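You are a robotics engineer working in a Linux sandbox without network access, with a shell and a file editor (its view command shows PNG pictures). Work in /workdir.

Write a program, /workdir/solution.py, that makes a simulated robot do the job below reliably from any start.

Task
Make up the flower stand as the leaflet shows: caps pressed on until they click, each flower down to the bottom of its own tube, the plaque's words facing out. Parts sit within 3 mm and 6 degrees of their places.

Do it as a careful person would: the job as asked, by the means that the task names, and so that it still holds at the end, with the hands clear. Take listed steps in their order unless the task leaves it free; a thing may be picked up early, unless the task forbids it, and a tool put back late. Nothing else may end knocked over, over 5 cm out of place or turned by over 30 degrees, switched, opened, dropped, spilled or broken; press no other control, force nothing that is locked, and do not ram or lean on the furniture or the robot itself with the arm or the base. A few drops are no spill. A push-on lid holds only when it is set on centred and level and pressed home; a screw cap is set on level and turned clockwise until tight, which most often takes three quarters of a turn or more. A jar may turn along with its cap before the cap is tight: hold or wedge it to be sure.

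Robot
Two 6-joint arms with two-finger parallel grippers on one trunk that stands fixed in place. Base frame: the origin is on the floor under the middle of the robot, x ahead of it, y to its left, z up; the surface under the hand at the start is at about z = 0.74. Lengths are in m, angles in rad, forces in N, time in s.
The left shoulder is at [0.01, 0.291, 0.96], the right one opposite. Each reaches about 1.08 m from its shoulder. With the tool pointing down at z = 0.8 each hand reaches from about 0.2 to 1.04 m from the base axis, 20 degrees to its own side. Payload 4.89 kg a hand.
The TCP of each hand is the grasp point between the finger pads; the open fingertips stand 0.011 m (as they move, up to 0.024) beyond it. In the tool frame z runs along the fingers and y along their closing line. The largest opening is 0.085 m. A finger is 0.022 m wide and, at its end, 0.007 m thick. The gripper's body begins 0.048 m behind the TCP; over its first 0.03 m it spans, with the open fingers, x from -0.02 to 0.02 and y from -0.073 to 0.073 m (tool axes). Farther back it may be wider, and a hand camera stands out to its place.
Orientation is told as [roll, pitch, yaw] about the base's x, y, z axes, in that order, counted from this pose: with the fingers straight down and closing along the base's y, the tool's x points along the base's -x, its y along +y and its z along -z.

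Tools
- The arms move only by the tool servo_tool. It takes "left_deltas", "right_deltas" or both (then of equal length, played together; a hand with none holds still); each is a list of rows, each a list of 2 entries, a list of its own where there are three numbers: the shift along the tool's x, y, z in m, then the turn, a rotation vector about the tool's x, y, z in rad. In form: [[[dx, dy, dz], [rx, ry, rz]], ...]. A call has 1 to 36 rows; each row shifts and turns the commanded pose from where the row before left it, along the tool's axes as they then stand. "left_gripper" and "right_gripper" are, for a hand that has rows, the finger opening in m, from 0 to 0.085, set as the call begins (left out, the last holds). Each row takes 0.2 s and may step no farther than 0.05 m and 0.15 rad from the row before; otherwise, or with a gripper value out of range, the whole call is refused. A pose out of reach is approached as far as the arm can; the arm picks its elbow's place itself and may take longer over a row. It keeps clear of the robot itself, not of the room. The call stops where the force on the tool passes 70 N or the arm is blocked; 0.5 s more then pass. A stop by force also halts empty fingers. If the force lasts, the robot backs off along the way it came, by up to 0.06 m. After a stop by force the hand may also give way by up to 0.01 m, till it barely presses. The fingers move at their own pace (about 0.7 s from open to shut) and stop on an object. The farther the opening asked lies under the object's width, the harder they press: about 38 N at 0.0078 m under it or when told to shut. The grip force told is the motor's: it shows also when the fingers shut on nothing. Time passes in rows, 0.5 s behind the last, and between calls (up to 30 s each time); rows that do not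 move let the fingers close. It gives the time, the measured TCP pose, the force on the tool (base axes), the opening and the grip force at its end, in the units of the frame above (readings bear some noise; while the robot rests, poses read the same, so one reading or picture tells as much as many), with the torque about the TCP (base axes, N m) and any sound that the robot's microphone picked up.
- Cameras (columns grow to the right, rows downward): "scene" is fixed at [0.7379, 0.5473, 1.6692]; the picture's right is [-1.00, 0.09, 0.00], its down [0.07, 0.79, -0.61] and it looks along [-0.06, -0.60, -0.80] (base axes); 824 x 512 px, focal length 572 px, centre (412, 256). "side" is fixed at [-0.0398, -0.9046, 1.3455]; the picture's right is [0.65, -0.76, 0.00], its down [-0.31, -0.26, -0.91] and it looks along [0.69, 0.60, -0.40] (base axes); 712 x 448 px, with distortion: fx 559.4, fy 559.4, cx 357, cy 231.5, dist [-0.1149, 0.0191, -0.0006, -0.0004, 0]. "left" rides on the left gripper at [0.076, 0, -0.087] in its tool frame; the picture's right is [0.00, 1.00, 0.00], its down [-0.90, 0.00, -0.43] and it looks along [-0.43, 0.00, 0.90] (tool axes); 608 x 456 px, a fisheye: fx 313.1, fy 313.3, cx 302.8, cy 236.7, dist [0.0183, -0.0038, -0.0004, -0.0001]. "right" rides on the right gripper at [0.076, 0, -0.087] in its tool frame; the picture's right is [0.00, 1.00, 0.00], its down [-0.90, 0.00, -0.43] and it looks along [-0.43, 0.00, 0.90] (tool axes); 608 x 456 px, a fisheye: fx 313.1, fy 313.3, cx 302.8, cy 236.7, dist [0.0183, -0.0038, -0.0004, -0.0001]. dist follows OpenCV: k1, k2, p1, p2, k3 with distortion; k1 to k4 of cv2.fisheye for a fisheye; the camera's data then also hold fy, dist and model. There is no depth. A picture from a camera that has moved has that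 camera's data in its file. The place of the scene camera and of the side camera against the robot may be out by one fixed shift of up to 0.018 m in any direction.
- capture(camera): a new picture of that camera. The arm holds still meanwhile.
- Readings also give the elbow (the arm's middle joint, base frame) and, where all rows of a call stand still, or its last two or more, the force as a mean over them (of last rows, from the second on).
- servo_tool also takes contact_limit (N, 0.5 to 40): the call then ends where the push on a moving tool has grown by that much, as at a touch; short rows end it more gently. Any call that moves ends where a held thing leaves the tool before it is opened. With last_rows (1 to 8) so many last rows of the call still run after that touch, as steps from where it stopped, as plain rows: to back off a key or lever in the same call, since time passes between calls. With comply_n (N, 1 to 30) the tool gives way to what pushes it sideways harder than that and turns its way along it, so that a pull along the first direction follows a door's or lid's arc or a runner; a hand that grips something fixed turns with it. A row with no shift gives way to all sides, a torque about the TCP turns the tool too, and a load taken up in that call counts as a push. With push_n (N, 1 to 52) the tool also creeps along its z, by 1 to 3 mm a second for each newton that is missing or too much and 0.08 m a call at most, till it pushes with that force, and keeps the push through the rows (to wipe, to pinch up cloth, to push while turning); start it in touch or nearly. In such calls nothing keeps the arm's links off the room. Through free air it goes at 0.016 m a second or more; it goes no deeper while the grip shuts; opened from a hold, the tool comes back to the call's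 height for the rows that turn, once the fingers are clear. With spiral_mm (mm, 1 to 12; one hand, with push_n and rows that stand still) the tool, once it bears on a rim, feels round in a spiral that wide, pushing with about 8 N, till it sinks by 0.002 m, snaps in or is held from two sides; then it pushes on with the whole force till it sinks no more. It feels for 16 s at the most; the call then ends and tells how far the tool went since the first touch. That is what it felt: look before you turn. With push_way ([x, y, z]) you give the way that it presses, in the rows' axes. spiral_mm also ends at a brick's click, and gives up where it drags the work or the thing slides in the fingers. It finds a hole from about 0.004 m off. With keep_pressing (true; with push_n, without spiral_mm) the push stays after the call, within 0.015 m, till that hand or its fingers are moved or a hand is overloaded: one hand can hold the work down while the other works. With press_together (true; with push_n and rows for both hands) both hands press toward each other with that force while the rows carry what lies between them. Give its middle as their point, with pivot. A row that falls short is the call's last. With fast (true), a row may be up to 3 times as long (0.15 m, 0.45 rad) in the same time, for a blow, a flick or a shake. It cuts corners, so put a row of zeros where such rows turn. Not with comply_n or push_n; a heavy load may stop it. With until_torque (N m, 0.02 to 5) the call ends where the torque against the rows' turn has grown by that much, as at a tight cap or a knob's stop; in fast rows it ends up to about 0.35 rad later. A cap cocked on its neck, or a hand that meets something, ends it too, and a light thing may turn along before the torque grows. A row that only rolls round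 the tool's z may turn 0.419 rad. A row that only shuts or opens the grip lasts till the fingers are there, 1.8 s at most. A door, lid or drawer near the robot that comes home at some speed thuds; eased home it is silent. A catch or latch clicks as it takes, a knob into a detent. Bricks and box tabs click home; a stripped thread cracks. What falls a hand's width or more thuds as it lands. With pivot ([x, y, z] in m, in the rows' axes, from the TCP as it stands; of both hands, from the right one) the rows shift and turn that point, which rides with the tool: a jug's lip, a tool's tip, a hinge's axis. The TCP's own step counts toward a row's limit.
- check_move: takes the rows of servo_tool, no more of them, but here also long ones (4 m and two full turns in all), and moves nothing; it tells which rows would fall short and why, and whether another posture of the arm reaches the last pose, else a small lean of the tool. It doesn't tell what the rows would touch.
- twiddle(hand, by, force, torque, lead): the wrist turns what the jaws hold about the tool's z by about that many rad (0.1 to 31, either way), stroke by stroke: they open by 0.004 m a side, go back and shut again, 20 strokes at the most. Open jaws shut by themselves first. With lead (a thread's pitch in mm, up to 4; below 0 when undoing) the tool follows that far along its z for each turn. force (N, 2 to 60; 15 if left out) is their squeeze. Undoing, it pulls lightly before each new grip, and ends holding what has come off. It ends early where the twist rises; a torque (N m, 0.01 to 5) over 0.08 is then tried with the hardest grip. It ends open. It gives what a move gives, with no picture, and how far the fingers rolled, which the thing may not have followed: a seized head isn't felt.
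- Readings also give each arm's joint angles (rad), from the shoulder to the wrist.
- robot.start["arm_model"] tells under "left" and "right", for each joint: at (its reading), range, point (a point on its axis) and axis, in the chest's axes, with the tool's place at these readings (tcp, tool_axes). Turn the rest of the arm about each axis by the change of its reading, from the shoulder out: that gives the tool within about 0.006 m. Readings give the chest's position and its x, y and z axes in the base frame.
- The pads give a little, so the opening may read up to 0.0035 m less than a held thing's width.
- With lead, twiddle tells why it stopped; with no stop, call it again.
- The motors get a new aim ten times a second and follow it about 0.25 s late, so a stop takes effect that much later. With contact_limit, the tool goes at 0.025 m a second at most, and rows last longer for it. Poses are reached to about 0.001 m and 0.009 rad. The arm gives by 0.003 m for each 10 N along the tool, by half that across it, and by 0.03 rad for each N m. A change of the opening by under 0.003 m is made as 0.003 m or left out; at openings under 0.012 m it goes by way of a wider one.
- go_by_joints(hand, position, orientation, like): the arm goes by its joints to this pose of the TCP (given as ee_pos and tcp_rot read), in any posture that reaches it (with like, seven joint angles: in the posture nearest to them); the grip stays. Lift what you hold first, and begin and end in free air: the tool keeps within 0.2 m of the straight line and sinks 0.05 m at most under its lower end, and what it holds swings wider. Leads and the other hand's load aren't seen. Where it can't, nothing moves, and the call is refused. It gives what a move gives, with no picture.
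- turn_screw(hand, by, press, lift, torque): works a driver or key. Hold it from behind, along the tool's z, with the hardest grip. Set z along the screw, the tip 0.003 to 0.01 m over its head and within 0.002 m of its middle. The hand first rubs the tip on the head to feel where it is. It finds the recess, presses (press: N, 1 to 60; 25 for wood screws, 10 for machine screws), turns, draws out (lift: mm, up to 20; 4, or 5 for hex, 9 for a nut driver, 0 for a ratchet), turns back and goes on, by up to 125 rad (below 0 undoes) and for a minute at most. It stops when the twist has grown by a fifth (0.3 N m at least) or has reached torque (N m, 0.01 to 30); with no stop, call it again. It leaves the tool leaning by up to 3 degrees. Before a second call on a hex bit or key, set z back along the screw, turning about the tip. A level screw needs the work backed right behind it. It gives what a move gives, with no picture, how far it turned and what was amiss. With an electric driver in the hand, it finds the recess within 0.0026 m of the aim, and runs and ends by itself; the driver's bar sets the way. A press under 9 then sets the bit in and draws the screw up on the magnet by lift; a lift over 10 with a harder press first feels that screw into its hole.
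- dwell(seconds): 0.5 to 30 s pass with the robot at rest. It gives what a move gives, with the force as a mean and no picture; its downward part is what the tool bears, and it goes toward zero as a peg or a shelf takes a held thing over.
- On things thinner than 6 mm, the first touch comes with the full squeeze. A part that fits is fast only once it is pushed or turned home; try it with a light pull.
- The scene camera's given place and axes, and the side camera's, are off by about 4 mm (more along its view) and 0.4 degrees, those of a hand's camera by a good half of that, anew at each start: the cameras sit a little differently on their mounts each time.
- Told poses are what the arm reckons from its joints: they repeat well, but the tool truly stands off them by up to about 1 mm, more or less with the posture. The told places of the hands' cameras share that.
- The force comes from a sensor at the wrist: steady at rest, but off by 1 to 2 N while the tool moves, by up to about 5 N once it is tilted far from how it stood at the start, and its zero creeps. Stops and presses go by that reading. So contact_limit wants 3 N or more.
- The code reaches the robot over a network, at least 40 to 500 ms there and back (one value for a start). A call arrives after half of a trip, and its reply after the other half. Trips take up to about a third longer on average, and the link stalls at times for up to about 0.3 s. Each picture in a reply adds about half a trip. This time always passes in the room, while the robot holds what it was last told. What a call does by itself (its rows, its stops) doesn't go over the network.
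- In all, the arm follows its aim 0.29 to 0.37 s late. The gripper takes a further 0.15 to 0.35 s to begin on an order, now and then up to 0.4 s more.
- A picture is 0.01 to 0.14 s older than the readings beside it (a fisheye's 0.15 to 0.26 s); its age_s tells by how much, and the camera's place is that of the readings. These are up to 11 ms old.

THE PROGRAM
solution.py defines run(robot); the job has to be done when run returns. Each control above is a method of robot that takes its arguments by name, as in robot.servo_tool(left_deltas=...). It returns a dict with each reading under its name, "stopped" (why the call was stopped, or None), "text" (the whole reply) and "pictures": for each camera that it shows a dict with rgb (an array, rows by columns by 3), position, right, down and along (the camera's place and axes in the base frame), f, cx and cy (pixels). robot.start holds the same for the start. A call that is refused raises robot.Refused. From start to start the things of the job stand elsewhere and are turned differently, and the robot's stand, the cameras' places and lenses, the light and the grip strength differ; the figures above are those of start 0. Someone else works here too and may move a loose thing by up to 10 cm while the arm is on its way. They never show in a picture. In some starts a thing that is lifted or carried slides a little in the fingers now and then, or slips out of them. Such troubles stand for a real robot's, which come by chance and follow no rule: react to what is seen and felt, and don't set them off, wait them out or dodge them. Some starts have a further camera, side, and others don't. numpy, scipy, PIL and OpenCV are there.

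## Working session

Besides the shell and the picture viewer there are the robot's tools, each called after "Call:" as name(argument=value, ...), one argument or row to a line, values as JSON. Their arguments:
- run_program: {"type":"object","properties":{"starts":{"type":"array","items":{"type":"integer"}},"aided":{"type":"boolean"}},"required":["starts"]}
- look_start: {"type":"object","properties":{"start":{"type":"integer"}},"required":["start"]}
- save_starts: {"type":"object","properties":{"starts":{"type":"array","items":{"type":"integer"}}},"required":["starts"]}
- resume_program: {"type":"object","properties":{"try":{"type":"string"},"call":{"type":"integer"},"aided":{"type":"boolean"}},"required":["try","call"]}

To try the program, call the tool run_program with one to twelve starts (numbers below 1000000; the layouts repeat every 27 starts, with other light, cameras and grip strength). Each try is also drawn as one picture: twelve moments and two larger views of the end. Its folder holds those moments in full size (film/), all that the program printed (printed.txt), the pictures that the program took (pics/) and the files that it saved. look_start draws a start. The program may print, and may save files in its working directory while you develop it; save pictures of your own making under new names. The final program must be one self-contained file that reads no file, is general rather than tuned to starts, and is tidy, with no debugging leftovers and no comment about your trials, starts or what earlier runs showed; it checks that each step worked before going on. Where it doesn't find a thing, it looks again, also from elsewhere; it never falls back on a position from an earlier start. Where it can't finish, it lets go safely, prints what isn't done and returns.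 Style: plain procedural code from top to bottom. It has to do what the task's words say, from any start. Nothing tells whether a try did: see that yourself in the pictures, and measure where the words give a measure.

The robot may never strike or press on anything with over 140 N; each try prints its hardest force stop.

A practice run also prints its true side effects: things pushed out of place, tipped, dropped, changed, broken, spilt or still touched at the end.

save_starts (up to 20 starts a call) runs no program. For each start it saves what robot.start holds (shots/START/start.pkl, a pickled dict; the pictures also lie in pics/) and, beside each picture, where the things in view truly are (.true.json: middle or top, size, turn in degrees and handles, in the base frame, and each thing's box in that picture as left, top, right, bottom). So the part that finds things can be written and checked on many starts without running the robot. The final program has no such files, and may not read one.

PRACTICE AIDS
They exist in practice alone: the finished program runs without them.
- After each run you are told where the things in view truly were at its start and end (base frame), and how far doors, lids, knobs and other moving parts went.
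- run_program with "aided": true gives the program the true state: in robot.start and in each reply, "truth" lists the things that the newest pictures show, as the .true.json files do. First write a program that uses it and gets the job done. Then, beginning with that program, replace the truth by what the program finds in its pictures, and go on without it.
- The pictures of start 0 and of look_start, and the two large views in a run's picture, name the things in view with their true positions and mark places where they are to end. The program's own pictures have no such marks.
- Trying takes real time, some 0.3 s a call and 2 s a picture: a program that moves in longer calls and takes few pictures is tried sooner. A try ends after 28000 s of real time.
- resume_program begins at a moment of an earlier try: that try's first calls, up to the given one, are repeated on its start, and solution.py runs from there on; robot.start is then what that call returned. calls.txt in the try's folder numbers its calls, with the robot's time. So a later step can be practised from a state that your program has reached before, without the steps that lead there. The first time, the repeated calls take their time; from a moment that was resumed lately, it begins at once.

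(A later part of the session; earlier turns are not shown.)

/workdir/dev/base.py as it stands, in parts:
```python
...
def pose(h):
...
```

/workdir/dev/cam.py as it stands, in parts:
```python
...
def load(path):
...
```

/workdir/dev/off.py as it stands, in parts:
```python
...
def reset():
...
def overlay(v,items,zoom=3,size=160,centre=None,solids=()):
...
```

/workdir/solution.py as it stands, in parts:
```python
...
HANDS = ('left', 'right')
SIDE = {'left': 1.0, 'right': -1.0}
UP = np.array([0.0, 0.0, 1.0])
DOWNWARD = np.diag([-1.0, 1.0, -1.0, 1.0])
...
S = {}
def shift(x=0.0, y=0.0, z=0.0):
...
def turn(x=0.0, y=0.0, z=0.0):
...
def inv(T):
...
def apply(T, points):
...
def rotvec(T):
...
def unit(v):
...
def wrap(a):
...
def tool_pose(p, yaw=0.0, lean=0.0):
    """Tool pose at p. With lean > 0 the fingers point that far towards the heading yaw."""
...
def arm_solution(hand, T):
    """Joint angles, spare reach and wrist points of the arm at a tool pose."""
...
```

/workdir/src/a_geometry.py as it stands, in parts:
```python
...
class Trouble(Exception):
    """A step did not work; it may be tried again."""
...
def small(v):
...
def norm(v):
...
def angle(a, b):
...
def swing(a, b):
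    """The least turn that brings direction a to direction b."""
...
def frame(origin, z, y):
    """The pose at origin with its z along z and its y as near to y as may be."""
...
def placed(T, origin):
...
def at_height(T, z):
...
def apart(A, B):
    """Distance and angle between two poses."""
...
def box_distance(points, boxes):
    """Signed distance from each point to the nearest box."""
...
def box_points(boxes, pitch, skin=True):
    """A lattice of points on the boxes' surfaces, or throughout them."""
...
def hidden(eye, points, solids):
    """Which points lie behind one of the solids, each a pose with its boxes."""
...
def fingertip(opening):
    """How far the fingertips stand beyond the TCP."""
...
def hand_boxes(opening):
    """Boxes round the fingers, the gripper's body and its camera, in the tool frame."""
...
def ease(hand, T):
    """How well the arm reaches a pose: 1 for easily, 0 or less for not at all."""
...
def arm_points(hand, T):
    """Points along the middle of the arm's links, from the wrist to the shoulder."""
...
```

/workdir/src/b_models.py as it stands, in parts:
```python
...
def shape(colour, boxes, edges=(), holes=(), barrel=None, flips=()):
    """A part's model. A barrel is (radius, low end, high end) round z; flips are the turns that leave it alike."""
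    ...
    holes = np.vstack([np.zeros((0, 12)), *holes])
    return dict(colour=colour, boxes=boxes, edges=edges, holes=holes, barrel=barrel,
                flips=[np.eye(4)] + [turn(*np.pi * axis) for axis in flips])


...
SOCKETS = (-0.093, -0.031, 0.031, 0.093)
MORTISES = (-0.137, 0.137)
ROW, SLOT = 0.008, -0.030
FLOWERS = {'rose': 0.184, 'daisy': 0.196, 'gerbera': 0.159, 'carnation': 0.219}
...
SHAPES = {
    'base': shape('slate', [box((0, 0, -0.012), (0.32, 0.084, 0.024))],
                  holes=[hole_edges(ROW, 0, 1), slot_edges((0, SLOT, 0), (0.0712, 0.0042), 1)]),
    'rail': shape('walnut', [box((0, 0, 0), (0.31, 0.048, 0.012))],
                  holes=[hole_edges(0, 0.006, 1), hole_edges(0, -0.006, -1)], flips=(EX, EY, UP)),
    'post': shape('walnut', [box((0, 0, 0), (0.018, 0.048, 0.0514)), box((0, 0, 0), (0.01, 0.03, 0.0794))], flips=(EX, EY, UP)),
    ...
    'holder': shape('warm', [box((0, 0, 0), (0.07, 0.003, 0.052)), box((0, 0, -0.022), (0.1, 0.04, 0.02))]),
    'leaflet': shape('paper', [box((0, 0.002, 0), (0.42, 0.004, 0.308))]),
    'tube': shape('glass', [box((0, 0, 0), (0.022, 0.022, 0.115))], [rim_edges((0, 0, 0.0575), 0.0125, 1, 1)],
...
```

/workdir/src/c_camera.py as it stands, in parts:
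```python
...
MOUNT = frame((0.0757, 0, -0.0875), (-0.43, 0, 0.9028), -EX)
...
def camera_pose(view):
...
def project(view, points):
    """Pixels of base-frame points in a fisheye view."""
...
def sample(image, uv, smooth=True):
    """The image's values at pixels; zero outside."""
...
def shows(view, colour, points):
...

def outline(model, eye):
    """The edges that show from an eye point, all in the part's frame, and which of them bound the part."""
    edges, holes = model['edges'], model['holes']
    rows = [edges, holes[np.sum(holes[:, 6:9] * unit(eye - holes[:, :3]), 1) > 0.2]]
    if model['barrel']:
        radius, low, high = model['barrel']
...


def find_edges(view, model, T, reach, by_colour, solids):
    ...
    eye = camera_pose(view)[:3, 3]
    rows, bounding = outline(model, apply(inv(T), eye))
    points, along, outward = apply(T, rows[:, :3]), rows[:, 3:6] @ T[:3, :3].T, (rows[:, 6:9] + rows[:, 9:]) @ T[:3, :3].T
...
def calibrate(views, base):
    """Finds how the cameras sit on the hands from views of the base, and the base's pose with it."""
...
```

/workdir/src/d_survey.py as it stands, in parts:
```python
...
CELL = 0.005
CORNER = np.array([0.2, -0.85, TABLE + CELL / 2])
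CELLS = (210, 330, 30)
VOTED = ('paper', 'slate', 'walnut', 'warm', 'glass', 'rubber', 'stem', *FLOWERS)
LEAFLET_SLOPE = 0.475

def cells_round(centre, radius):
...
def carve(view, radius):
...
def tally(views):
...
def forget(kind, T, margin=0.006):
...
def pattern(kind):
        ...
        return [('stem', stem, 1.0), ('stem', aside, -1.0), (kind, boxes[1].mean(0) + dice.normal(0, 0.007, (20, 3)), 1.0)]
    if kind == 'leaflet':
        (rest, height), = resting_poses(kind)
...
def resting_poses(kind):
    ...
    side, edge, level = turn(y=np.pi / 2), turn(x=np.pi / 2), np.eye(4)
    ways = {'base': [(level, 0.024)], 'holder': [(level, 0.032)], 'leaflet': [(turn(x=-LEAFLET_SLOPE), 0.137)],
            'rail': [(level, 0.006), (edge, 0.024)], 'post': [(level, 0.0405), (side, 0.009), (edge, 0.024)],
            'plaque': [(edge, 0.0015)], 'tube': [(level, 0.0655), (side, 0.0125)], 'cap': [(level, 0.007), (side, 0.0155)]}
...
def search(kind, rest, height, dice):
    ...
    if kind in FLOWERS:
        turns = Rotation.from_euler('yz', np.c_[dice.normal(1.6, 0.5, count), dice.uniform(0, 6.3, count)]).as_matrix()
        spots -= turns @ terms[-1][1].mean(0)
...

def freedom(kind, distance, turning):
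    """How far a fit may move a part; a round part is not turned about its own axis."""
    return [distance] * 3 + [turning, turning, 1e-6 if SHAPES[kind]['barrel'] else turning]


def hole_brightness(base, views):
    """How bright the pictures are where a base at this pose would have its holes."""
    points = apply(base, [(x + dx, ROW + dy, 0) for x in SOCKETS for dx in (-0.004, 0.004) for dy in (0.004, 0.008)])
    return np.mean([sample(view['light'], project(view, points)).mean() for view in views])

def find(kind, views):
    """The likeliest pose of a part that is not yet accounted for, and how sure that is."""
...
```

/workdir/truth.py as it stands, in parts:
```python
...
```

View /workdir/pics/a.png

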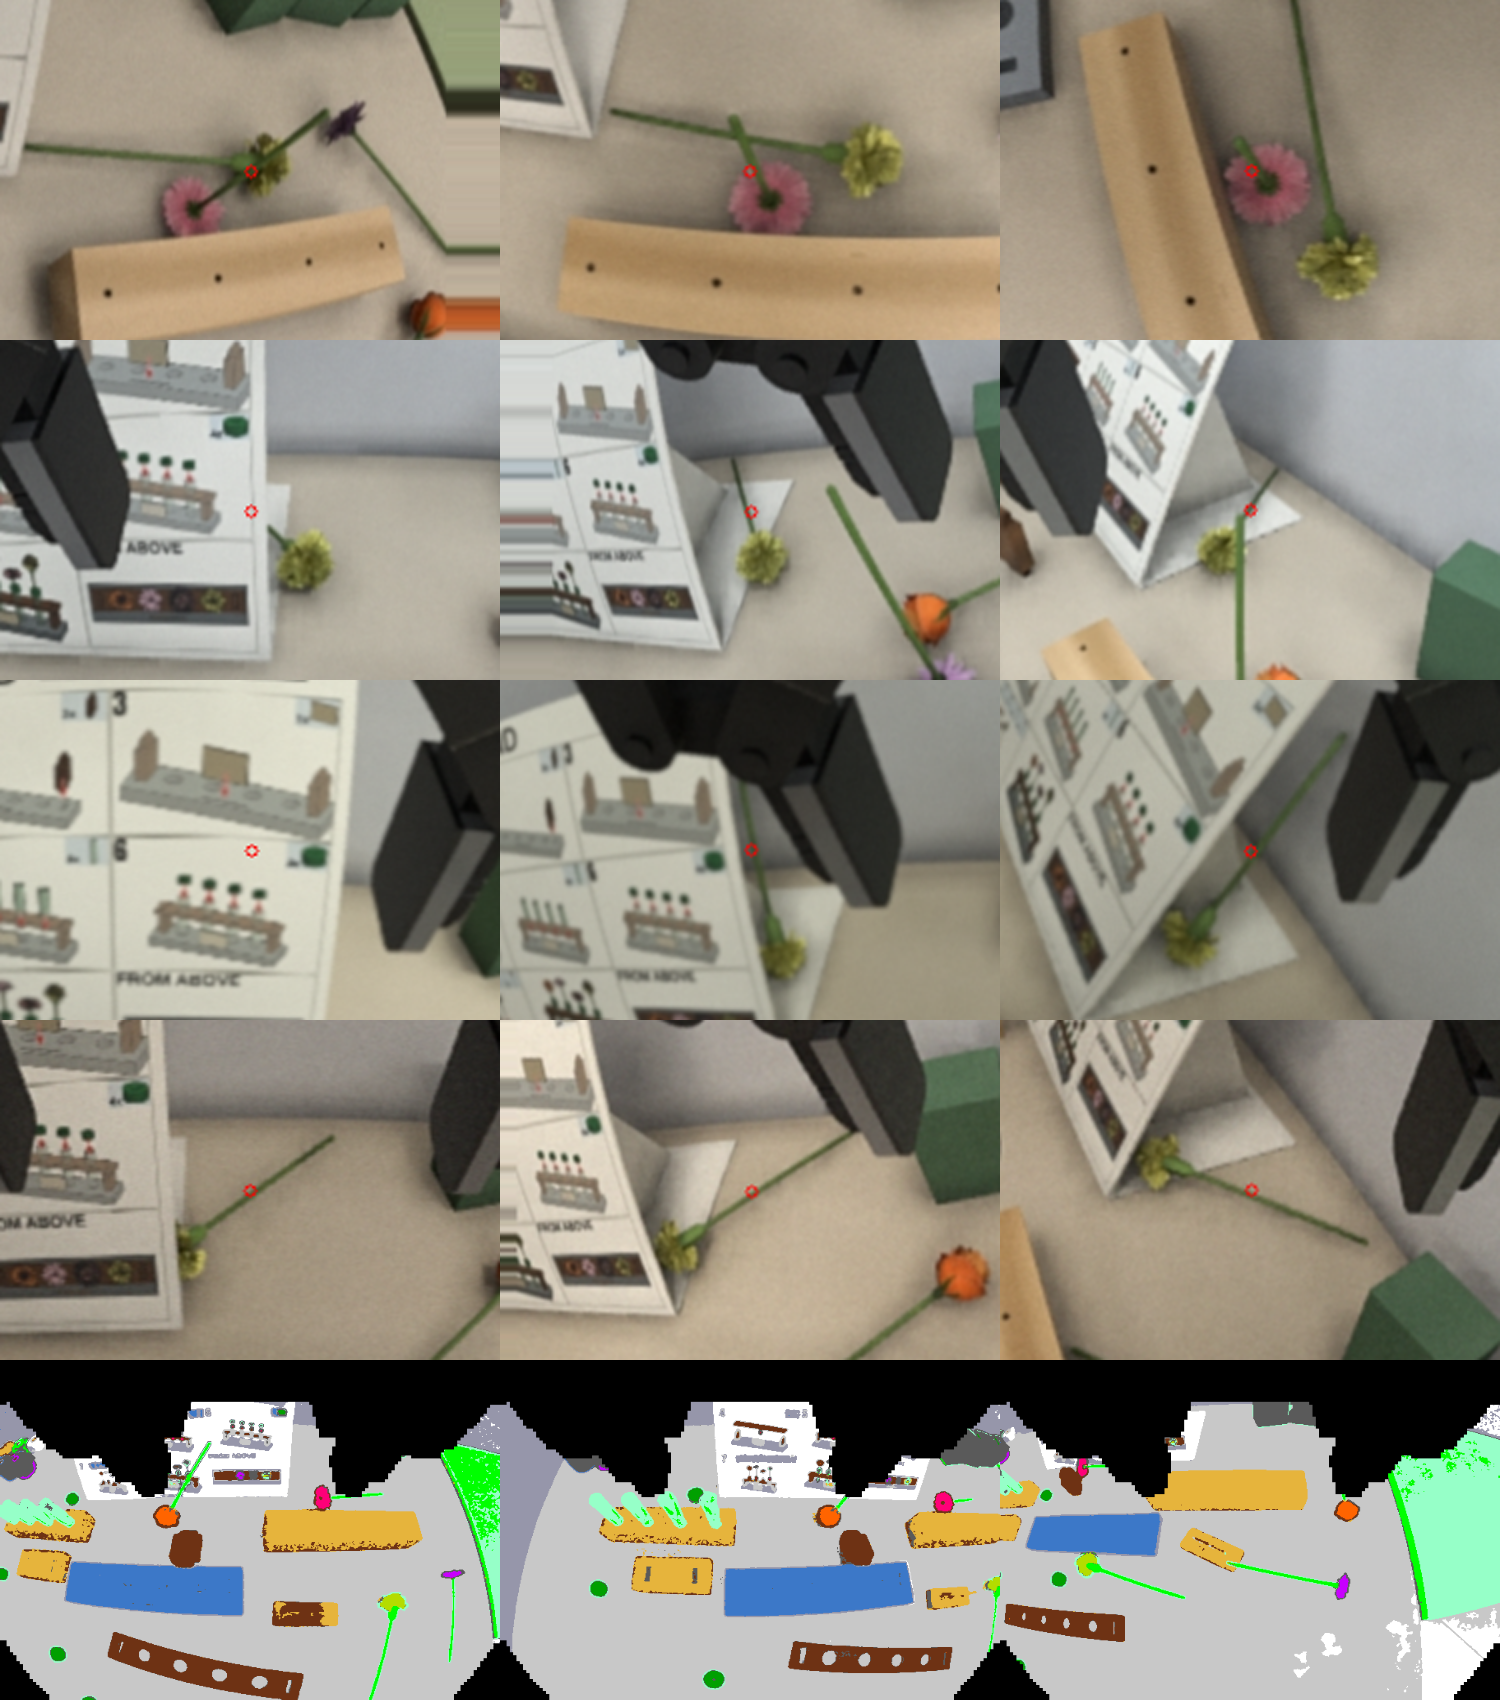

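```bash
cd /workdir; python - <<'E'
p='src/b_models.py'; s=open(p).read()
s=s.replace("""    return dict(colour=colour, boxes=boxes, edges=edges, holes=holes, barrel=barrel,
                flips=[np.eye(4)] + [turn(*np.pi * axis) for axis in flips])
""","""    skin = box_points(boxes, 0.012 if colour == 'paper' else 0.005)
    alike = [np.eye(4)] + [turn(*np.pi * axis) for axis in flips]
    if barrel:
        skin[:, :2] *= 1.12 * np.abs(skin[:, :2]).max(1, keepdims=True) / (norm(skin[:, :2])[:, None] + 1e-9)
        alike = [turn(z=a) for a in np.arange(24) * np.pi / 12]
    return dict(colour=colour, boxes=boxes, edges=edges, holes=holes, barrel=barrel, skin=skin, alike=alike)
""")
s=s.replace("""    'leaflet':""","""    'block': shape('warm', [box((0, 0, -0.022), (0.1, 0.04, 0.02))]),
    'leaflet':""")
s=s.replace("(0.42, 0.004, 0.308)","(0.42, 0.004, 0.314)")
open(p,'w').write(s)

p='src/c_camera.py'; s=open(p).read()
s=s.replace('''def outline(model, eye):
    """The edges that show from an eye point, all in the part's frame, and which of them bound the part."""
    edges, holes = model['edges'], model['holes']
    rows = [edges, holes[np.sum(holes[:, 6:9] * unit(eye - holes[:, :3]), 1) > 0.2]]
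''','''def outline(model, eye, with_holes):
    """The edges that show from an eye point, all in the part's frame, and which of them bound the part."""
    edges, holes = model['edges'], model['holes']
    rows = [edges, holes[(np.sum(holes[:, 6:9] * unit(eye - holes[:, :3]), 1) > 0.2) & with_holes]]
''').replace("outline(model, apply(inv(T), eye))","outline(model, apply(inv(T), eye), not by_colour)")
open(p,'w').write(s)

p='src/d_survey.py'; s=open(p).read()
s=s.replace("CELLS = (210, 330, 30)","CELLS = (210, 330, 42)").replace("LEAFLET_SLOPE = 0.475","LEAFLET_SLOPE = 0.515").replace("0.137)],\n            'rail'","0.139)],\n            'rail'")
s=s.replace("np.c_[dice.normal(1.6, 0.5, count), dice.uniform(0, 6.3, count)]","np.c_[dice.choice([1.2, 1.45, 1.45, 1.6, 2.0, 2.5, 3.0], count), dice.uniform(0, 6.3, count)]")
a=s.index("def freedom"); b=s.index("def hole_brightness")
s=s[:a]+'''def freedom(kind, distance, turning):
    """How far a fit may move a part. Heavy things stay level, and a round part is not turned about its own axis."""
    if kind in ('base', 'holder'):
        return [distance, distance, 0.0003, 0.0005, 0.0005, turning]
    return [distance] * 3 + [turning, turning, 1e-6 if SHAPES[kind]['barrel'] else turning]


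'''+s[b:]
s=s[:s.index("def find(kind")]+'''def solids_of(things):
    return [(thing['T'], SHAPES[thing['kind']]['boxes']) for thing in things if thing['kind'] != 'tube']


def find(kind, views):
    """The likeliest pose of a part that is not yet accounted for, or None."""
    dice, found = np.random.default_rng(0), []
    for rest, height in [(np.eye(4), 0.0)] * 2 if kind in FLOWERS else resting_poses(kind):
        score, T = search(kind, rest, height, dice)
        near = nearest_views(views, apply(T, SHAPES[kind]['boxes'][0].mean(0)))
        if score > 0.08 and near:
            if kind == 'base':
                T = min((T, T @ turn(z=np.pi)), key=lambda B: hole_brightness(B, near))
            T, support = fit(kind, T, near, freedom(kind, 0.005, 0.1), (10, 6, 4), (2, 1.5), solids_of(S['things']))
            found.append((score * support, T))
    merit, T = max(found, key=lambda item: item[0], default=(0.0, None))
    return T if merit > LEAST_MERIT.get(kind, 0.2) else None


def account_for(kind, T, slot=None):
    """Enters a thing in the list; from now on its model stands for it among the obstacles."""
    thing = dict(kind=kind, T=T, slot=slot)
    S['things'].append(thing)
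    forget(kind, T)
    cut, cells = cells_round(T[:3, 3], 0.26)
    footprint = cKDTree(apply(T, SHAPES[kind]['skin'])[:, :2])
    S['empty'][cut] |= (footprint.query(cells[:, :, 0, :2], distance_upper_bound=0.009)[0] < 1)[..., None]
    return thing


def loose(kind):
    return [thing for thing in S['things'] if thing['kind'] == kind and thing['slot'] is None]


def in_slot(slot):
    return next((thing for thing in S['things'] if thing['slot'] == slot), None)


def base_pose():
    return loose('base')[0]['T']


def drop_from_list(thing):
    S['things'] = [other for other in S['things'] if other is not thing]
'''
s=s.replace("LEAFLET_SLOPE = 0.515","LEAFLET_SLOPE = 0.515\nLEAST_MERIT = {'tube': 0.15, 'post': 0.3, 'holder': 0.3, **dict.fromkeys(FLOWERS, 0.4)}")
open(p,'w').write(s)
E
cat > src/e_motion.py <<'E'


# ------------------------------------------------------------------ moving

def reading(hand, name):
    return S['reading'][hand + '_' + name]


def measured(hand):
    T = shift(*reading(hand, 'ee_pos'))
    T[:3, :3] = Rotation.from_euler('xyz', reading(hand, 'tcp_rot')).as_matrix()
    return T @ DOWNWARD


def opening(hand):
    return min(WIDE, max(0.0, reading(hand, 'gripper_width')))


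def steps(A, B, step=0.045, turning=0.13):
    D = inv(A) @ B
    move = np.r_[D[:3, 3], rotvec(D)]
    count = max(1, math.ceil(max(norm(move[:3]) / step, norm(move[3:]) / turning) - 1e-6))
    return [A @ small(move * k / count) for k in range(1, count + 1)]


def sweep(hand, A, B):
    """Poses from A to B that turn the wrist the way round that stays within its range."""
    first, last = arm_solution(hand, A)[0][5], arm_solution(hand, B)[0][5]
    distance, lean = norm(B[:3, 3] - A[:3, 3]), rotvec(swing(A[:3, 2], B[:3, 2]))
    count = max(1, math.ceil(max(distance / 0.04, (norm(lean) + abs(last - first) + 2.5 * distance) / 0.14)))
    path = [A]
    for share in np.arange(1, count + 1) / count:
        T = placed(turn(*lean * share) @ A, A[:3, 3] + (B[:3, 3] - A[:3, 3]) * share)
        T = T @ turn(z=wrap(first + (last - first) * share - arm_solution(hand, T)[0][5]))
        path += steps(path[-1], T, 0.048, 0.145)
    return path[1:]


def play(paths, grips=None, **options):
    """Moves the hands along their paths. Tells whether a touch that was asked for ended the move."""
    length = max(len(path) for path in paths.values())
    for first in range(0, length, 36):
        call, before = {}, dict(S['aim'])
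        for hand, path in paths.items():
            call[hand + '_deltas'] = []
            for k in range(first, min(first + 36, length)):
                goal = path[min(k, len(path) - 1)]
                D = inv(S['aim'][hand]) @ goal
                call[hand + '_deltas'].append([D[:3, 3].tolist(), rotvec(D).tolist()])
                S['aim'][hand] = goal
            if grips and hand in grips:
                call[hand + '_gripper'] = float(grips[hand])
        try:
            S['reading'] = S['robot'].servo_tool(**call, **options)
        except S['robot'].Refused as refusal:
            S['aim'] = before
            raise Trouble('a move was refused: %s' % refusal)
        stopped = S['reading']['stopped'] or ''
        if 'as much as was asked' in stopped:
            for hand in paths:
                way = unit(S['aim'][hand][:3, 3] - before[hand][:3, 3])
                S['aim'][hand] = shift(*way * (way @ (measured(hand) - before[hand])[:3, 3])) @ before[hand]
            return True
        if stopped:
            S['aim'] = {hand: measured(hand) for hand in HANDS}
            raise Trouble(stopped.split(';')[0])
        for hand in paths:
            distance, twist = apart(S['aim'][hand], measured(hand))
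            if not options and (distance > 0.004 or twist > 0.04):
                S['aim'][hand] = measured(hand)
                raise Trouble('the %s hand fell short of its aim' % hand)
    return False


def straight(hand, T, step=0.045, rest=0):
    play({hand: steps(S['aim'][hand], T, step) + [T] * rest})


def feel(hand, way, limit, step=0.004):
    """Moves by the vector way until the push has grown by limit; tells whether it did."""
    return play({hand: steps(S['aim'][hand], shift(*way) @ S['aim'][hand], step)}, contact_limit=limit)


def set_grip(hand, width):
    play({hand: [S['aim'][hand]]}, {hand: width})


def settle(hand, T, spot, tolerance):
    """Goes to T, and again until the tool's point spot is within tolerance of its place sideways."""
    aim, path = T, steps(S['aim'][hand], T, 0.02)
    for _ in range(7):
        play({hand: path + [aim]})
        miss = (apply(T, spot) - apply(measured(hand), spot)) * (1, 1, 0)
        if norm(miss) < tolerance:
            return
        aim = shift(*miss * (0.3 if norm(miss) < 0.0006 else 0.8)) @ aim
        path = [shift(0.002, 0.002, 0.001) @ aim, aim]


# ------------------------------------------------------------------ keeping clear

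def gather_obstacles(leave_out=None):
    """Collects points on all that stands on the table."""
    height = np.logical_and.accumulate(~S['empty'] & (S['seen'] > 1), axis=2).sum(2)
    level = np.arange(CELLS[2])
    skin = (level < height[..., None]) & (level >= ndimage.minimum_filter(height, 3)[..., None] - 1)
    points = [np.argwhere(skin) * CELL + CORNER]
    points += [apply(thing['T'], SHAPES[thing['kind']]['skin']) for thing in S['things'] if thing is not leave_out]
    S['obstacles'] = cKDTree(np.vstack(points))


def solid_gap(T, boxes):
    """The gap between posed boxes and the obstacles, up to 3 cm."""
    low, high = boxes[:, 0].min(0), boxes[:, 1].max(0)
    tree = S['obstacles']
    near = apply(inv(T), tree.data[tree.query_ball_point(apply(T, (low + high) / 2), norm(high - low) / 2 + 0.03)])
    near = near[((near > low - 0.03) & (near < high + 0.03)).all(1)]
    return min(0.03, box_distance(near, boxes).min()) if len(near) else 0.03


def lowest(T, boxes):
    return T[2, 3] + (boxes * T[2, :3]).min(1).sum(1).min()


def robot_solids(hand, T):
    """The hand at a pose, and what it holds."""
    solids = [(T, hand_boxes(opening(hand)))]
    if S['held'][hand]:
        solids.append((T @ S['held'][hand]['in_hand'], SHAPES[S['held'][hand]['kind']]['boxes']))
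    return solids


def arm_gap(hand, T):
    """The gap between the arm's links and the table or the things on it."""
    points = arm_points(hand, T)
    return min(S['obstacles'].query(points, distance_upper_bound=0.12)[0].min(), points[:, 2].min() - TABLE) - 0.075


def arms_gap(hand, T):
    """The gap between this arm at T and the other arm as it stands."""
    other = OTHER[hand]
    mine, theirs = arm_points(hand, T), arm_points(other, S['aim'][other])
    gap = norm(mine[:, None] - theirs).min() - 0.15
    if norm(T[:3, 3] - S['aim'][other][:3, 3]) < 0.55:
        my_solids, their_solids = robot_solids(hand, T), robot_solids(other, S['aim'][other])
        skin = np.vstack([apply(P, box_points(boxes, 0.03)) for P, boxes in their_solids])
        for solids, points, radius in ((my_solids, theirs, 0.07), (their_solids, mine, 0.07), (my_solids, skin, 0.02)):
            gap = min([gap] + [box_distance(apply(inv(P), points), boxes).min() - radius for P, boxes in solids])
    return gap


def room_gap(hand, T):
    """The gap between the arm at T, with its load, and all else but the other arm."""
    return min([arm_gap(hand, T)] + [min(solid_gap(P, boxes), lowest(P, boxes) - TABLE) for P, boxes in robot_solids(hand, T)])


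def raised(hand, T, z):
    """The pose at height z or more, drawn back towards the shoulder as far as the arm's reach needs."""
    T = at_height(T, max(z, T[2, 3]))
    back = unit((np.array([0.06, 0.42 * SIDE[hand], 0.0]) - T[:3, 3]) * (1, 1, 0))
    for _ in range(30):
        if arm_solution(hand, T)[1] > 0.015:
            break
        T = shift(*0.01 * back) @ T
    return T


def route(hand, B):
    """A clear path to B, or None: up, across and down, no higher than need be."""
    A, margin = S['aim'][hand], 0.015
    leaving, arriving = (min(room_gap(hand, T), margin) - 0.003 for T in (A, B))
    close = min(arms_gap(hand, A), arms_gap(hand, B), 0.0) - 0.002
    heights = max(A[2, 3], B[2, 3]) + np.array([0.0, 0.03, 0.06, 0.1, 0.15, 0.2, 0.26])
    for detour, z in itertools.product((0.0, 0.12), [min(A[2, 3], B[2, 3]), *heights[heights < 1.26]]):
        corners = [raised(hand, A, z), raised(hand, B, z)]
        if detour:
            corners[1:1] = [shift(-detour, detour * SIDE[hand], 0) @ T for T in corners]
        legs = [(steps(A, corners[0], 0.03), leaving)]
        legs += [(sweep(hand, P, Q), margin - 0.003) for P, Q in zip(corners, corners[1:])]
        legs += [(steps(corners[-1], B, 0.03), arriving)]
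        if all(ease(hand, T) > -0.1 and room_gap(hand, T) >= least and arms_gap(hand, T) >= close
               for leg, least in legs for T in leg):
            return [T for leg, _ in legs for T in leg]
    return None


def travel(hand, T):
    path = route(hand, T)
    if path is None:
        park(OTHER[hand])
        path = route(hand, T)
    if path is None:
        raise Trouble('no clear way for the %s hand' % hand)
    play({hand: path + [T]})


def park(hand):
    T = tool_pose((0.36, 0.5 * SIDE[hand], 1.07))
    if apart(S['aim'][hand], T)[0] > 0.01:
        path = route(hand, T)
        if path is None:
            raise Trouble('no clear way back for the %s hand' % hand)
        play({hand: path})


# ------------------------------------------------------------------ looking

def look(hand):
    """Takes a picture with a hand's camera."""
    picture = S['robot'].capture(camera=hand)['pictures'][hand]
    tool = frame(picture['position'], picture['along'], picture['down']) @ inv(MOUNT)
    S['offsets'][hand].append(measured(hand)[:3, 3] - tool[:3, 3])
    tool = shift(*np.mean(S['offsets'][hand], 0)) @ tool
    other = OTHER[hand]
    return make_view(hand, picture, tool, [(tool, hand_boxes(opening(hand))[:-1]), (measured(other), hand_boxes(opening(other)))])


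def viewpoint(hand, target, rate, distances):
    """The best clear tool pose that has the target in the free part of the picture. rate(eye) gives an eye's cost."""
    choices = []
    aside = MOUNT @ turn(x=0.15)
    for distance, rise, bearing in itertools.product(distances, (0.55, 0.75, 0.95, 1.15), np.arange(18) * np.pi / 9):
        sight = -np.array([math.cos(rise) * math.cos(bearing), math.cos(rise) * math.sin(bearing), math.sin(rise)])
        eye = target - distance * sight
        cost = rate(eye)
        for roll in np.arange(8) * np.pi / 4:
            T = frame(eye, sight, UP) @ turn(z=roll) @ inv(aside)
            lean = angle(T[:3, 2], -UP)
            if lean < 1.0:
                choices.append((cost + 0.3 * lean ** 2 + 0.03 * apart(T, S['aim'][hand])[1], T))
    for _, T in sorted(choices, key=lambda choice: choice[0]):
        if ease(hand, T) > 0.3 and arms_gap(hand, T) > 0.005 and room_gap(hand, T) > 0.018:
            path = route(hand, T)
            if path is not None:
                return path + [T]
    return None
E
cat > src/f_task.py <<'E'


# ------------------------------------------------------------------ taking stock

def sweep_table():
    """Pictures of the whole table from both hands."""
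    for hand in HANDS:
        if S['things']:
            park(hand)
        set_grip(hand, WIDE)
    spots = [(0.44, 0.47, 0.0), (0.65, 0.49, 0.0), (0.84, 0.48, 0.1), (0.81, 0.17, 0.1), (0.63, 0.16, 0.0), (0.44, 0.16, 0.0)]
    views = []
    for x, y, lean in spots:
        goals = {hand: tool_pose((x, y * SIDE[hand], 1.07), 0.0, lean) for hand in HANDS}
        play({hand: sweep(hand, S['aim'][hand], T) + [T] for hand, T in goals.items()})
        views += [look(hand) for hand in HANDS]
    return views


def seat(slot):
    kind, place = SLOTS[slot][:2]
    return base_pose() @ shift(*place)


def take_stock(views):
    """Lists the base, the parts on it and the loose parts."""
    fitted = [thing['slot'] for thing in S['things'] if thing['slot'] is not None]
    S['things'] = []
    tally(views)
    for kind in ('base', 'leaflet'):
        T = find(kind, views)
        if T is None:
            raise Trouble('the %s was not found' % kind)
        account_for(kind, T)
    for slot in fitted:
        account_for(SLOTS[slot][0], seat(slot), slot)
    for kind in ('rail', 'post', 'plaque', 'tube', 'cap', *FLOWERS):
        for _ in range(sum(entry[0] == kind and not in_slot(slot) for slot, entry in enumerate(SLOTS))):
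            T = find('holder', views) if kind == 'plaque' else None
            if T is not None:
                account_for('block', T)
                T = max((T, T @ turn(z=np.pi)), key=lambda P: words_seen(P, views))
            else:
                T = find(kind, views)
            if T is not None:
                account_for(kind, T)
    gather_obstacles()


def words_seen(T, views):
    """How plainly the red words show on the plaque's front at this pose."""
    face = apply(T, box_points(np.array([box((0, -0.0015, 0), (0.056, 0, 0.02))]), 0.001))
    best = 0.0
    for view in views:
        sight = camera_pose(view)[:3, 3] - T[:3, 3]
        if -unit(sight) @ T[:3, 1] > 0.3 and shows(view, 'usable', face).all():
            red, green, blue = np.log(sample(view['light'], project(view, face)) + 0.01).T
            best = max(best, np.ptp(np.percentile(red + blue - 2 * green, (30, 95))))
    return best


def calibrate_cameras(views):
    """Looks at the base with each wrist turned three ways, and finds from that how the cameras sit."""
    close = []
    for hand in HANDS:
        park(OTHER[hand])
        for yaw in (-1.6, 0.0, 1.6):
            poses = [tool_pose(base_pose()[:3, 3] + (-back, 0.02 * SIDE[hand], up), yaw)
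                     for up in (0.16, 0.2, 0.26) for back in (0.0, 0.04, 0.08)]
            T = next((T for T in poses if ease(hand, T) > 0.2 and room_gap(hand, T) > 0.018), None)
            if T is not None:
                travel(hand, T)
                close.append(look(hand))
    calibrate(views + close, base_pose())
    return close


# ------------------------------------------------------------------ choosing a hold

def holds(kind):
    """Ways to hold a part: the tool's pose in the part's frame, the width between the fingers, and a cost."""
    if kind in FLOWERS:
        stem = SHAPES[kind]['barrel'][2]
        ways = [(EY, 0.005, stem - back, 0.008, range(50, 80, 5), 3 * back) for back in (0.016, 0.024, 0.034, 0.05)]
    else:
        ways = {'post': [(EX, 0.018, 0.014, 0.012, range(-45, 50, 15), 0.0), (EY, 0.048, 0.012, 0.012, range(-45, 50, 15), 0.15)],
                'plaque': [(EY, 0.003, 0.015, 0.011, range(-30, 40, 10), 0.0)],
                'rail': [(EY, 0.048, 0.0, 0.0045, range(-20, 30, 10), 0.0)],
                'tube': [(EY, 0.025, 0.044, 0.011, range(-45, 50, 15), 0.0)],
                'cap': [(EY, 0.031, 0.0, 0.0055, range(-45, 50, 15), 0.0)]}[kind]
    out = []
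    for (closing, width, height, depth, leans, cost), side in itertools.product(ways, (1, -1)):
        for lean in np.radians(leans):
            G = frame(height * UP, -turn(*closing * lean)[:3, 2], side * closing) @ shift(z=depth - fingertip(pinch(kind, width)))
            palm = hand_boxes(width)[[2, 3, 6, 7, 8, 9, 10]]
            if box_distance(apply(inv(G), SHAPES[kind]['skin']), palm).min() > 0.0015:
                out.append((G, width, cost))
    return out


def pinch(kind, width):
    """The opening at which the fingers come to rest on a part; a cap gives."""
    return 0.018 if kind == 'cap' else width


def over_table(T, kind, width):
    """The pose, raised so far that the closed fingertips just clear the table."""
    return shift(z=max(0.0, TABLE + 0.0015 - lowest(T, hand_boxes(pinch(kind, width))[[0, 4]]))) @ T


def ranked(hand, poses, steepest):
    """The poses that the arm reaches, each with a cost, the cheapest first."""
    out = []
    for T in poses:
        lean = math.acos(max(-1.0, min(1.0, -T[2, 2])))
        comfort = ease(hand, T) if lean < steepest else 0.0
        if comfort > 0.05:
            out.append((lean ** 2 + 0.5 * (1 - comfort) ** 2 + 0.02 * abs(arm_solution(hand, T)[0][5]), T))
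    return sorted(out, key=lambda item: item[0])


def clearest(hand, choices, width, spares, rise):
    """The best of the ranked poses once the room round the open fingers counts: cost, pose and opening."""
    best = (np.inf, None, None)
    for cost, T in choices:
        if cost >= best[0]:
            break
        if ease(hand, shift(z=rise) @ T) <= 0 or arm_gap(hand, T) < 0.002:
            continue
        for spare in spares:
            boxes = hand_boxes(min(WIDE, width + spare))
            gap = min(solid_gap(T, boxes), lowest(T, boxes[8:]) - TABLE - 0.005)
            total = cost + 0.6 * max(0.0, 1 - gap / 0.012) ** 2 + 0.1 * (spare < spares[0])
            if gap > 0.0015 and total < best[0]:
                best = (total, T, min(WIDE, width + spare))
    return best


def plan_move(thing, goals, rise, hands=HANDS):
    """The best hand and hold for taking a thing from where it is to one of the goal poses, or None."""
    kind, alike = thing['kind'], SHAPES[thing['kind']]['alike']
    gather_obstacles(thing)
    options = []
    for hand, (G, width, cost) in itertools.product(hands, holds(kind)):
        picks = [thing['T'] @ F @ G for F in alike]
        picks = [over_table(T, kind, width) for T in picks if T[2, 2] < -0.3]
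        picks = ranked(hand, [T for T in picks if box_distance(apply(inv(T) @ thing['T'], SHAPES[kind]['skin']), pads(kind, width)).min() < 0], 1.0)
        puts = ranked(hand, [goal @ F @ G for goal in goals for F in alike], 1.4) if picks else []
        if puts:
            options.append((cost + picks[0][0] + puts[0][0], cost, hand, G, width, picks, puts))
    best = None
    for bound, cost, hand, G, width, picks, puts in sorted(options, key=lambda option: option[0]):
        if best and bound >= best['cost']:
            break
        pick_cost, pick, wide = clearest(hand, picks, width, (0.024, 0.014), 0.05)
        put_cost, put, _ = clearest(hand, puts, width, (0.012,), rise) if pick is not None else (np.inf, None, None)
        if put is not None and (not best or cost + pick_cost + put_cost < best['cost']):
            best = dict(cost=cost + pick_cost + put_cost, hand=hand, pick=pick, put=put, width=width, opening=wide)
    return best


def pads(kind, width):
    """The space between the pads, short of their rims."""
    tip = fingertip(pinch(kind, width))
    return np.array([[(-0.009, -width / 2 - 0.001, tip - 0.03), (0.009, width / 2 + 0.001, tip - 0.003)]])


def upright(thing):
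    """Turns a round thing's frame about its own axis so that its y is level."""
    T = thing['T']
    if SHAPES[thing['kind']]['barrel']:
        thing['T'] = frame(T[:3, 3], T[:3, 2], np.cross(UP, T[:3, 2]) if abs(T[2, 2]) < 0.95 else EY)


# ------------------------------------------------------------------ picking up

def inspect(hand, thing, pick):
    """Looks at a thing from two places over the pick pose and fits its pose anew."""
    kind, views = thing['kind'], []
    gather_obstacles()
    for sideways in ((0.06, -0.06, 0.04, -0.04), (0.0,)):
        poses = [raised(hand, shift(*pick[:3, 1] * y) @ pick, pick[2, 3] + up) for up in (0.07, 0.1, 0.14) for y in sideways]
        T = next((T for T in poses if ease(hand, T) > 0 and room_gap(hand, T) > 0.012), None)
        if T is not None:
            travel(hand, T)
            views.append(look(hand))
    if not views:
        raise Trouble('no room to look at the %s' % kind)
    others = solids_of([other for other in S['things'] if other is not thing])
    T, support = fit(kind, thing['T'], views, freedom(kind, 0.002, 0.03), () if kind in ('plaque', 'tube') else (10, 5), (4, 2.5, 1.5), others)
    print('  look', kind, round(support, 2), (np.array(apart(T, thing['T'])) * 1000).round(1))
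    if support < 0.4 or apart(T, thing['T'])[0] > 0.012:
        raise Trouble('the %s is not where it was seen' % kind)
    thing['T'] = T
    upright(thing)
    for view in views:
        carve(view, 0.18)


def pick_up(thing, goals, rise):
    """Takes a thing in the way that suits its goal. Gives the plan."""
    kind = thing['kind']
    upright(thing)
    plan = plan_move(thing, goals, rise)
    if plan:
        hand = plan['hand']
        gather_obstacles()
        park(OTHER[hand])
        set_grip(hand, WIDE)
        inspect(hand, thing, plan['pick'])
        plan = plan_move(thing, goals, rise, [hand])
    if not plan:
        raise Trouble('no way to take hold of the %s' % kind)
    print('  plan', hand, round(plan['cost'], 2), plan['pick'][:3, 3].round(3), round(np.degrees(angle(plan['pick'][:3, 2], -UP))), round(np.degrees(angle(plan['put'][:3, 2], -UP))), plan['opening'])
    gather_obstacles()
    set_grip(hand, plan['opening'])
    above = shift(z=0.04) @ plan['pick']
    travel(hand, above)
    settle(hand, above, np.zeros(3), 0.0008)
    if feel(hand, (plan['pick'][2, 3] - measured(hand)[2, 3]) * UP, 5, 0.005):
        straight(hand, shift(z=0.001) @ S['aim'][hand])
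        if measured(hand)[2, 3] > plan['pick'][2, 3] + 0.004:
            straight(hand, above)
            raise Trouble('the fingers met something beside the %s' % kind)
    set_grip(hand, 0.0)
    if not -0.004 < opening(hand) - pinch(kind, plan['width']) < (0.016 if kind == 'cap' else 0.003) or opening(hand) < 0.001:
        set_grip(hand, plan['opening'])
        straight(hand, above)
        raise Trouble('the %s is not in the fingers' % kind)
    in_hand = inv(measured(hand)) @ thing['T']
    in_hand = shift(y=-apply(in_hand, [0, 0, apply(inv(in_hand), [0, 0, 0.012])[2]])[1]) @ in_hand
    S['held'][hand] = dict(kind=kind, in_hand=in_hand, width=plan['width'])
    drop_from_list(thing)
    gather_obstacles()
    straight(hand, shift(z=0.05) @ S['aim'][hand], 0.012)
    return plan


# ------------------------------------------------------------------ fitting a part into its place

# Each place: the part, where its origin ends in the base's frame, and how far it goes in.
SOCKET_DEPTH = 0.012
TUBE_TOP = 0.115 - SOCKET_DEPTH
SLOTS = ([('post', (x, ROW, 0.0257), 0.0148) for x in MORTISES]
         + [('plaque', (0, SLOT, 0.018), 0.008), ('rail', (0, ROW, 0.0574), 0.0148)]
         + [('tube', (x, ROW, TUBE_TOP - 0.0575), 0.0634 + SOCKET_DEPTH) for x in SOCKETS]
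         + [('cap', (x, ROW, TUBE_TOP - 0.002), 0.009) for x in SOCKETS]
         + sorted([(name, (x, ROW, 0.002 - SOCKET_DEPTH), 0.118) for name, x in zip(FLOWERS, SOCKETS)],
                  key=lambda entry: FLOWERS[entry[0]]))


def mate_of(slot):
    """The fitted part that the part for this place goes into, unless that is the base."""
    kind, place = SLOTS[slot][:2]
    wanted = {'tube': 'rail', 'cap': 'tube', **dict.fromkeys(FLOWERS, 'cap')}.get(kind)
    return next((in_slot(k) for k, entry in enumerate(SLOTS) if entry[0] == wanted and entry[1][0] in (place[0], 0)), None)


def leading_end(kind):
    """The middle of the end that goes in first, in the frame of the part as it is to stand."""
    return SHAPES[kind]['boxes'][:, 0, 2].min() * UP


def nearest_alike(kind, goal, T):
    """Of the poses that look like goal, the one nearest to T."""
    if SHAPES[kind]['barrel']:
        return placed(swing(T[:3, 2], goal[:3, 2]) @ T, goal[:3, 3])
    return min((goal @ F for F in SHAPES[kind]['alike']), key=lambda G: apart(G, T)[1])


def registered(view, solids):
    """The view, with its pose set right by what it shows of the base."""
    base = base_pose()
    seen, support = fit('base', base, [view], [0.0015] * 3 + [0.002, 0.002, 0.01], (), (6, 3, 2, 1.5), solids)
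    return dict(view, tool=base @ inv(seen) @ view['tool'], support=support, moved=apart(seen, base))


def post_watcher(hand, target):
    """Brings the other hand's camera to where it sees the held part's end from the side."""
    tool = S['aim'][hand]
    solids = robot_solids(hand, tool)[:1] + solids_of([thing for thing in S['things'] if thing['kind'] != 'base'])
    spots = target + 0.012 * np.array([UP, 2 * UP, UP + tool[:3, 0], UP - tool[:3, 0], 0.3 * UP])
    level = unit(tool[:3, 1] * (1, 1, 0))

    def rate(eye):
        sight = eye - target
        return (3 * norm(sight) + 1.5 * (1 - abs(unit(sight) @ level)) ** 2
                + hidden(eye, spots + 0.028 * unit(sight), solids).mean())

    path = viewpoint(OTHER[hand], target, rate, (0.18, 0.22, 0.27, 0.33))
    if path is None:
        raise Trouble('no place to watch from')
    play({OTHER[hand]: path})


def measure(hand, slot):
    """Looks with both cameras at the held part over its place. Updates how it sits in the hand; gives its goal."""
    held, mate = S['held'][hand], mate_of(slot)
    kind, tool = held['kind'], measured(hand)
    guess = tool @ held['in_hand']
    part = [(guess, SHAPES[kind]['boxes'])]
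    standing = [thing for thing in S['things'] if thing['kind'] != 'base']
    views = [registered(look(h), solids_of(standing) + part) for h in (hand, OTHER[hand])]
    if max(view['support'] for view in views) < 0.45:
        raise Trouble('the base is not where it was')
    goal = seat(slot)
    if mate:
        around = solids_of([thing for thing in standing if thing is not mate]) + part
        mate['T'], s = fit(mate['kind'], mate['T'], views, freedom(mate['kind'], 0.001, 0.01), (), (3, 2, 1.5), around)
        mouth = apply(mate['T'], (0, 0, SHAPES[mate['kind']]['boxes'][0, 1, 2]))
        if kind == 'tube':
            mouth = apply(nearest_alike('rail', mate['T'], base_pose()), (SLOTS[slot][1][0], 0, 0))
        goal = placed(goal, np.r_[mouth[:2], goal[2, 3]])
        print('  mate', round(s, 2), ((mouth - seat(slot)[:3, 3]) * 1000).round(1))
    rough = () if kind in ('plaque', 'tube') else (14, 7)
    T, support = fit(kind, guess, views, freedom(kind, 0.003, 0.05), rough, (5, 3, 2, 1.5), solids_of(standing))
    print('  measure', [(round(v['support'], 2), (np.array(v['moved']) * 1000).round(1).tolist()) for v in views], round(support, 2), (inv(guess) @ T)[:3, 3].round(4) * 1000, rotvec(inv(guess) @ T).round(4) * 1000)
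    if support > 0.35:
        held['in_hand'] = inv(tool) @ T
    return nearest_alike(kind, goal, T)


def part_pose(hand):
    return measured(hand) @ S['held'][hand]['in_hand']


def insert(hand, slot, put):
    """Brings the held part over its place and lowers it home."""
    held = S['held'][hand]
    kind, _, depth = SLOTS[slot]
    travel(hand, shift(z=depth + 0.02) @ put)
    goal = nearest_alike(kind, seat(slot), part_pose(hand))
    end = goal[:3, 3] + leading_end(kind)
    post_watcher(hand, end + depth * UP)
    pecks = [(0, 0), (0, 0)] + [(r * math.cos(a), r * math.sin(a)) for r in (0.0007, 0.0014) for a in np.arange(6) * np.pi / 3 + r * 750]
    for k, (dx, dy) in enumerate(pecks):
        for hover in ((0.012, 0.004) if k == 0 else (0.004,) if k % 4 == 1 else ()):
            straight(hand, shift(z=depth + hover) @ goal @ inv(held['in_hand']), 0.01, 1)
            goal = measure(hand, slot)
        spot = apply(held['in_hand'] @ inv(goal), goal[:3, 3] + leading_end(kind))
        above = shift(dx, dy, depth + 0.003) @ goal @ inv(held['in_hand'])
        settle(hand, above, spot, 0.00025 if kind in ('plaque', 'cap') else 0.0005)
        floor = goal[2, 3] - 0.003
        if kind in FLOWERS:
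            floor = max(floor, part_pose(hand)[2, 3] - (lowest(measured(hand), hand_boxes(0.02)[[0, 4]]) - seat(slot)[2, 3] - depth - 0.003))
        touched = feel(hand, (floor - part_pose(hand)[2, 3]) * UP, 4, 0.003)
        left = part_pose(hand)[2, 3] - goal[2, 3]
        print('  peck', k, touched, round(left * 1000, 1), reading(hand, 'force'), round(opening(hand) * 1000, 1))
        if touched and 0.0022 < left < depth - 0.001:
            touched = feel(hand, (floor - part_pose(hand)[2, 3] - 0.003) * UP, 9, 0.003)
            left = part_pose(hand)[2, 3] - goal[2, 3]
            print('  more', touched, round(left * 1000, 1), reading(hand, 'force'))
        if not touched or left < 0.0025:
            return goal
        straight(hand, at_height(S['aim'][hand], above[2, 3]), 0.01)
    raise Trouble('the %s does not go in' % kind)


def press_home(hand):
    """Presses straight down, harder each time, until a click is heard."""
    start = S['aim'][hand]
    for force in (20, 30, 40):
        feel(hand, -0.025 * UP, force, 0.002)
        heard = 'heard' in S['reading']['text']
        print('  press', force, heard, round(1000 * (measured(hand)[2, 3] - start[2, 3]), 1), reading(hand, 'force'))
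        straight(hand, at_height(start, measured(hand)[2, 3] + 0.0003))
        if heard:
            return True
    return False


def let_go(hand):
    """Opens the fingers a little and draws the hand back."""
    held = S['held'][hand]
    S['held'][hand] = None
    set_grip(hand, min(WIDE, held['width'] + 0.012))
    straight(hand, S['aim'][hand] @ shift(z=-0.045), 0.015, 1)


def check_seated(hand, slot, goal):
    """Looks with both cameras whether the part sits in its place, and enters it in the list."""
    kind = SLOTS[slot][0]
    others = solids_of([thing for thing in S['things'] if thing['kind'] != 'base'])
    views = [registered(look(h), others + [(goal, SHAPES[kind]['boxes'])]) for h in HANDS]
    T, support = fit(kind, goal, views, freedom(kind, 0.002, 0.03), (), (4, 2, 1.5), others + solids_of(loose('base')))
    print('  seated', round(support, 2), ((T - seat(slot))[:3, 3] * 1000).round(1), round(np.degrees(apart(T, goal)[1]), 1))
    account_for(kind, T, slot)
    gather_obstacles()


def fill(slot):
    """Fetches a part and fits it into its place."""
    kind, _, depth = SLOTS[slot]
    if not loose(kind):
        raise Trouble('no loose %s was found' % kind)
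    plans = [(plan_move(thing, [seat(slot)], depth + 0.02), thing) for thing in loose(kind)]
    thing = min(plans, key=lambda item: item[0]['cost'] if item[0] else np.inf)[1]
    plan = pick_up(thing, [seat(slot)], depth + 0.02)
    hand = plan['hand']
    goal = insert(hand, slot, plan['put'])
    if kind == 'cap' and not press_home(hand):
        print('no click')
    let_go(hand)
    check_seated(hand, slot, goal)


def recover():
    for hand in HANDS:
        if S['held'][hand]:
            S['held'][hand] = None
            set_grip(hand, min(WIDE, opening(hand) + 0.012))
    take_stock(sweep_table())


def run(robot):
    S.update(robot=robot, reading=robot.start, things=[], held=dict.fromkeys(HANDS), tints={hand: [] for hand in HANDS},
             offsets={hand: [] for hand in HANDS}, mount={hand: np.eye(4) for hand in HANDS})
    S['aim'] = {hand: measured(hand) for hand in HANDS}
    views = sweep_table()
    take_stock(views)
    take_stock(views + calibrate_cameras(views))
    for slot, (kind, _, _) in enumerate(SLOTS):
        for attempt in range(3):
            print(kind, slot, S['reading']['time'])
            try:
                fill(slot)
                break
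            except Trouble as trouble:
                print('TROUBLE', trouble)
                recover()
        else:
            return
    for hand in HANDS:
        park(hand)
E
cat > dev/build.sh <<'E'
cd /workdir; cat src/*.py > solution.py; [ "$1" = final ] || cat dev/debug.py >> solution.py; python -m pyflakes solution.py 2>/dev/null; python -c "import solution" ; rm -rf __pycache__
E
cat > dev/debug.py <<'E'


# ---- development only
import pickle, traceback, copy, builtins, time as _time
_LOG = dict(views=[], fits=[], lines=[])
_make_view, _fit, _run, _print = make_view, fit, run, builtins.print
def print(*a):
    _LOG['lines'].append(' '.join(str(x) for x in a))
def make_view(hand, picture, tool, solids):
    v = _make_view(hand, picture, tool, solids); v['id'] = len(_LOG['views'])
    _LOG['views'].append(dict(hand=hand, cam={k: x for k, x in picture.items() if k != 'rgb'}, tool=tool, solids=solids, tints=copy.deepcopy(S['tints'][hand][:12])))
    return v
def fit(kind, guess, views, sigma, rough=(), fine=(3, 2, 1.5), solids=()):
    T, s = _fit(kind, guess, views, sigma, rough, fine, solids)
    _LOG['fits'].append(dict(kind=kind, guess=guess, T=T, support=s, views=[(v['id'], v['tool']) for v in views], sigma=sigma, rough=rough, fine=fine, solids=solids, mount=dict(S['mount']), line=len(_LOG['lines'])))
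    return T, s
def run(robot):
    t0 = _time.time()
    try:
        _run(robot)
    except Exception:
        print('CRASH', traceback.format_exc()[-700:])
    _LOG['state'] = {k: S.get(k) for k in ('things', 'held', 'aim', 'mount', 'reading')}
    _LOG['state']['reading'] = {k: v for k, v in S['reading'].items() if k != 'pictures'}
    _LOG['empty'] = np.packbits(S['empty']); _LOG['seen'] = np.packbits(S['seen'] > 1)
    pickle.dump(_LOG, open('log.pkl', 'wb'))
    open('log.txt', 'w').write('\n'.join('%d %s' % x for x in enumerate(_LOG['lines'])) + '\n')
    _print('placed', sum(t['slot'] is not None for t in S['things']), 'cpu', round(_time.process_time()), '|', ' | '.join(l[:300] for l in _LOG['lines'] if l.startswith(('TROUBLE', 'CRASH', 'Not ', 'no click')))[:900])
E
cat >> dev/off.py <<'E'
class Run:
    def __init__(s,run):
        s.run=glob.glob('/workdir/runs/'+run+'*')[0]; s.log=pickle.load(open(s.run+'/log.pkl','rb')); s.cache={}
        s.files=sorted([x for x in glob.glob(s.run+'/pics/*.png') if not x.split('/')[-1].startswith('000_')],key=lambda x:int(x.split('/')[-1].split('_')[0])); reset(); S['mount']=s.log['state']['mount']
    def view(s,i,tool=None):
        if i not in s.cache:
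            l=s.log['views'][i]; S['tints'][l['hand']]=list(l['tints'])
            s.cache[i]=make_view(l['hand'],dict(l['cam'],rgb=cv2.imread(s.files[i])[:,:,::-1].copy()),l['tool'],l['solids']); s.cache[i]['id']=i
        return s.cache[i] if tool is None else dict(s.cache[i],tool=tool)
    def fits(s,line,kind=None): return [f for f in s.log['fits'] if f['line']==line and kind in(None,f['kind'])]
    def views(s,f): S['mount']=dict(f['mount']); return [s.view(*a) for a in f['views']]
    def show(s,f,zoom=2,size=240,key='T',centre=None):
        return [overlay(v,[(f['kind'],f[key])],zoom,size,centre,f['solids']) for v in s.views(f)]
    def state(s):
        S.update(s.log['state']); n=np.prod(CELLS); S['empty']=np.unpackbits(s.log['empty'])[:n].reshape(CELLS)>0; S['seen']=np.unpackbits(s.log['seen'])[:n].reshape(CELLS)*2; gather_obstacles()
E
sh dev/build.sh
```

```text
(no output)
```

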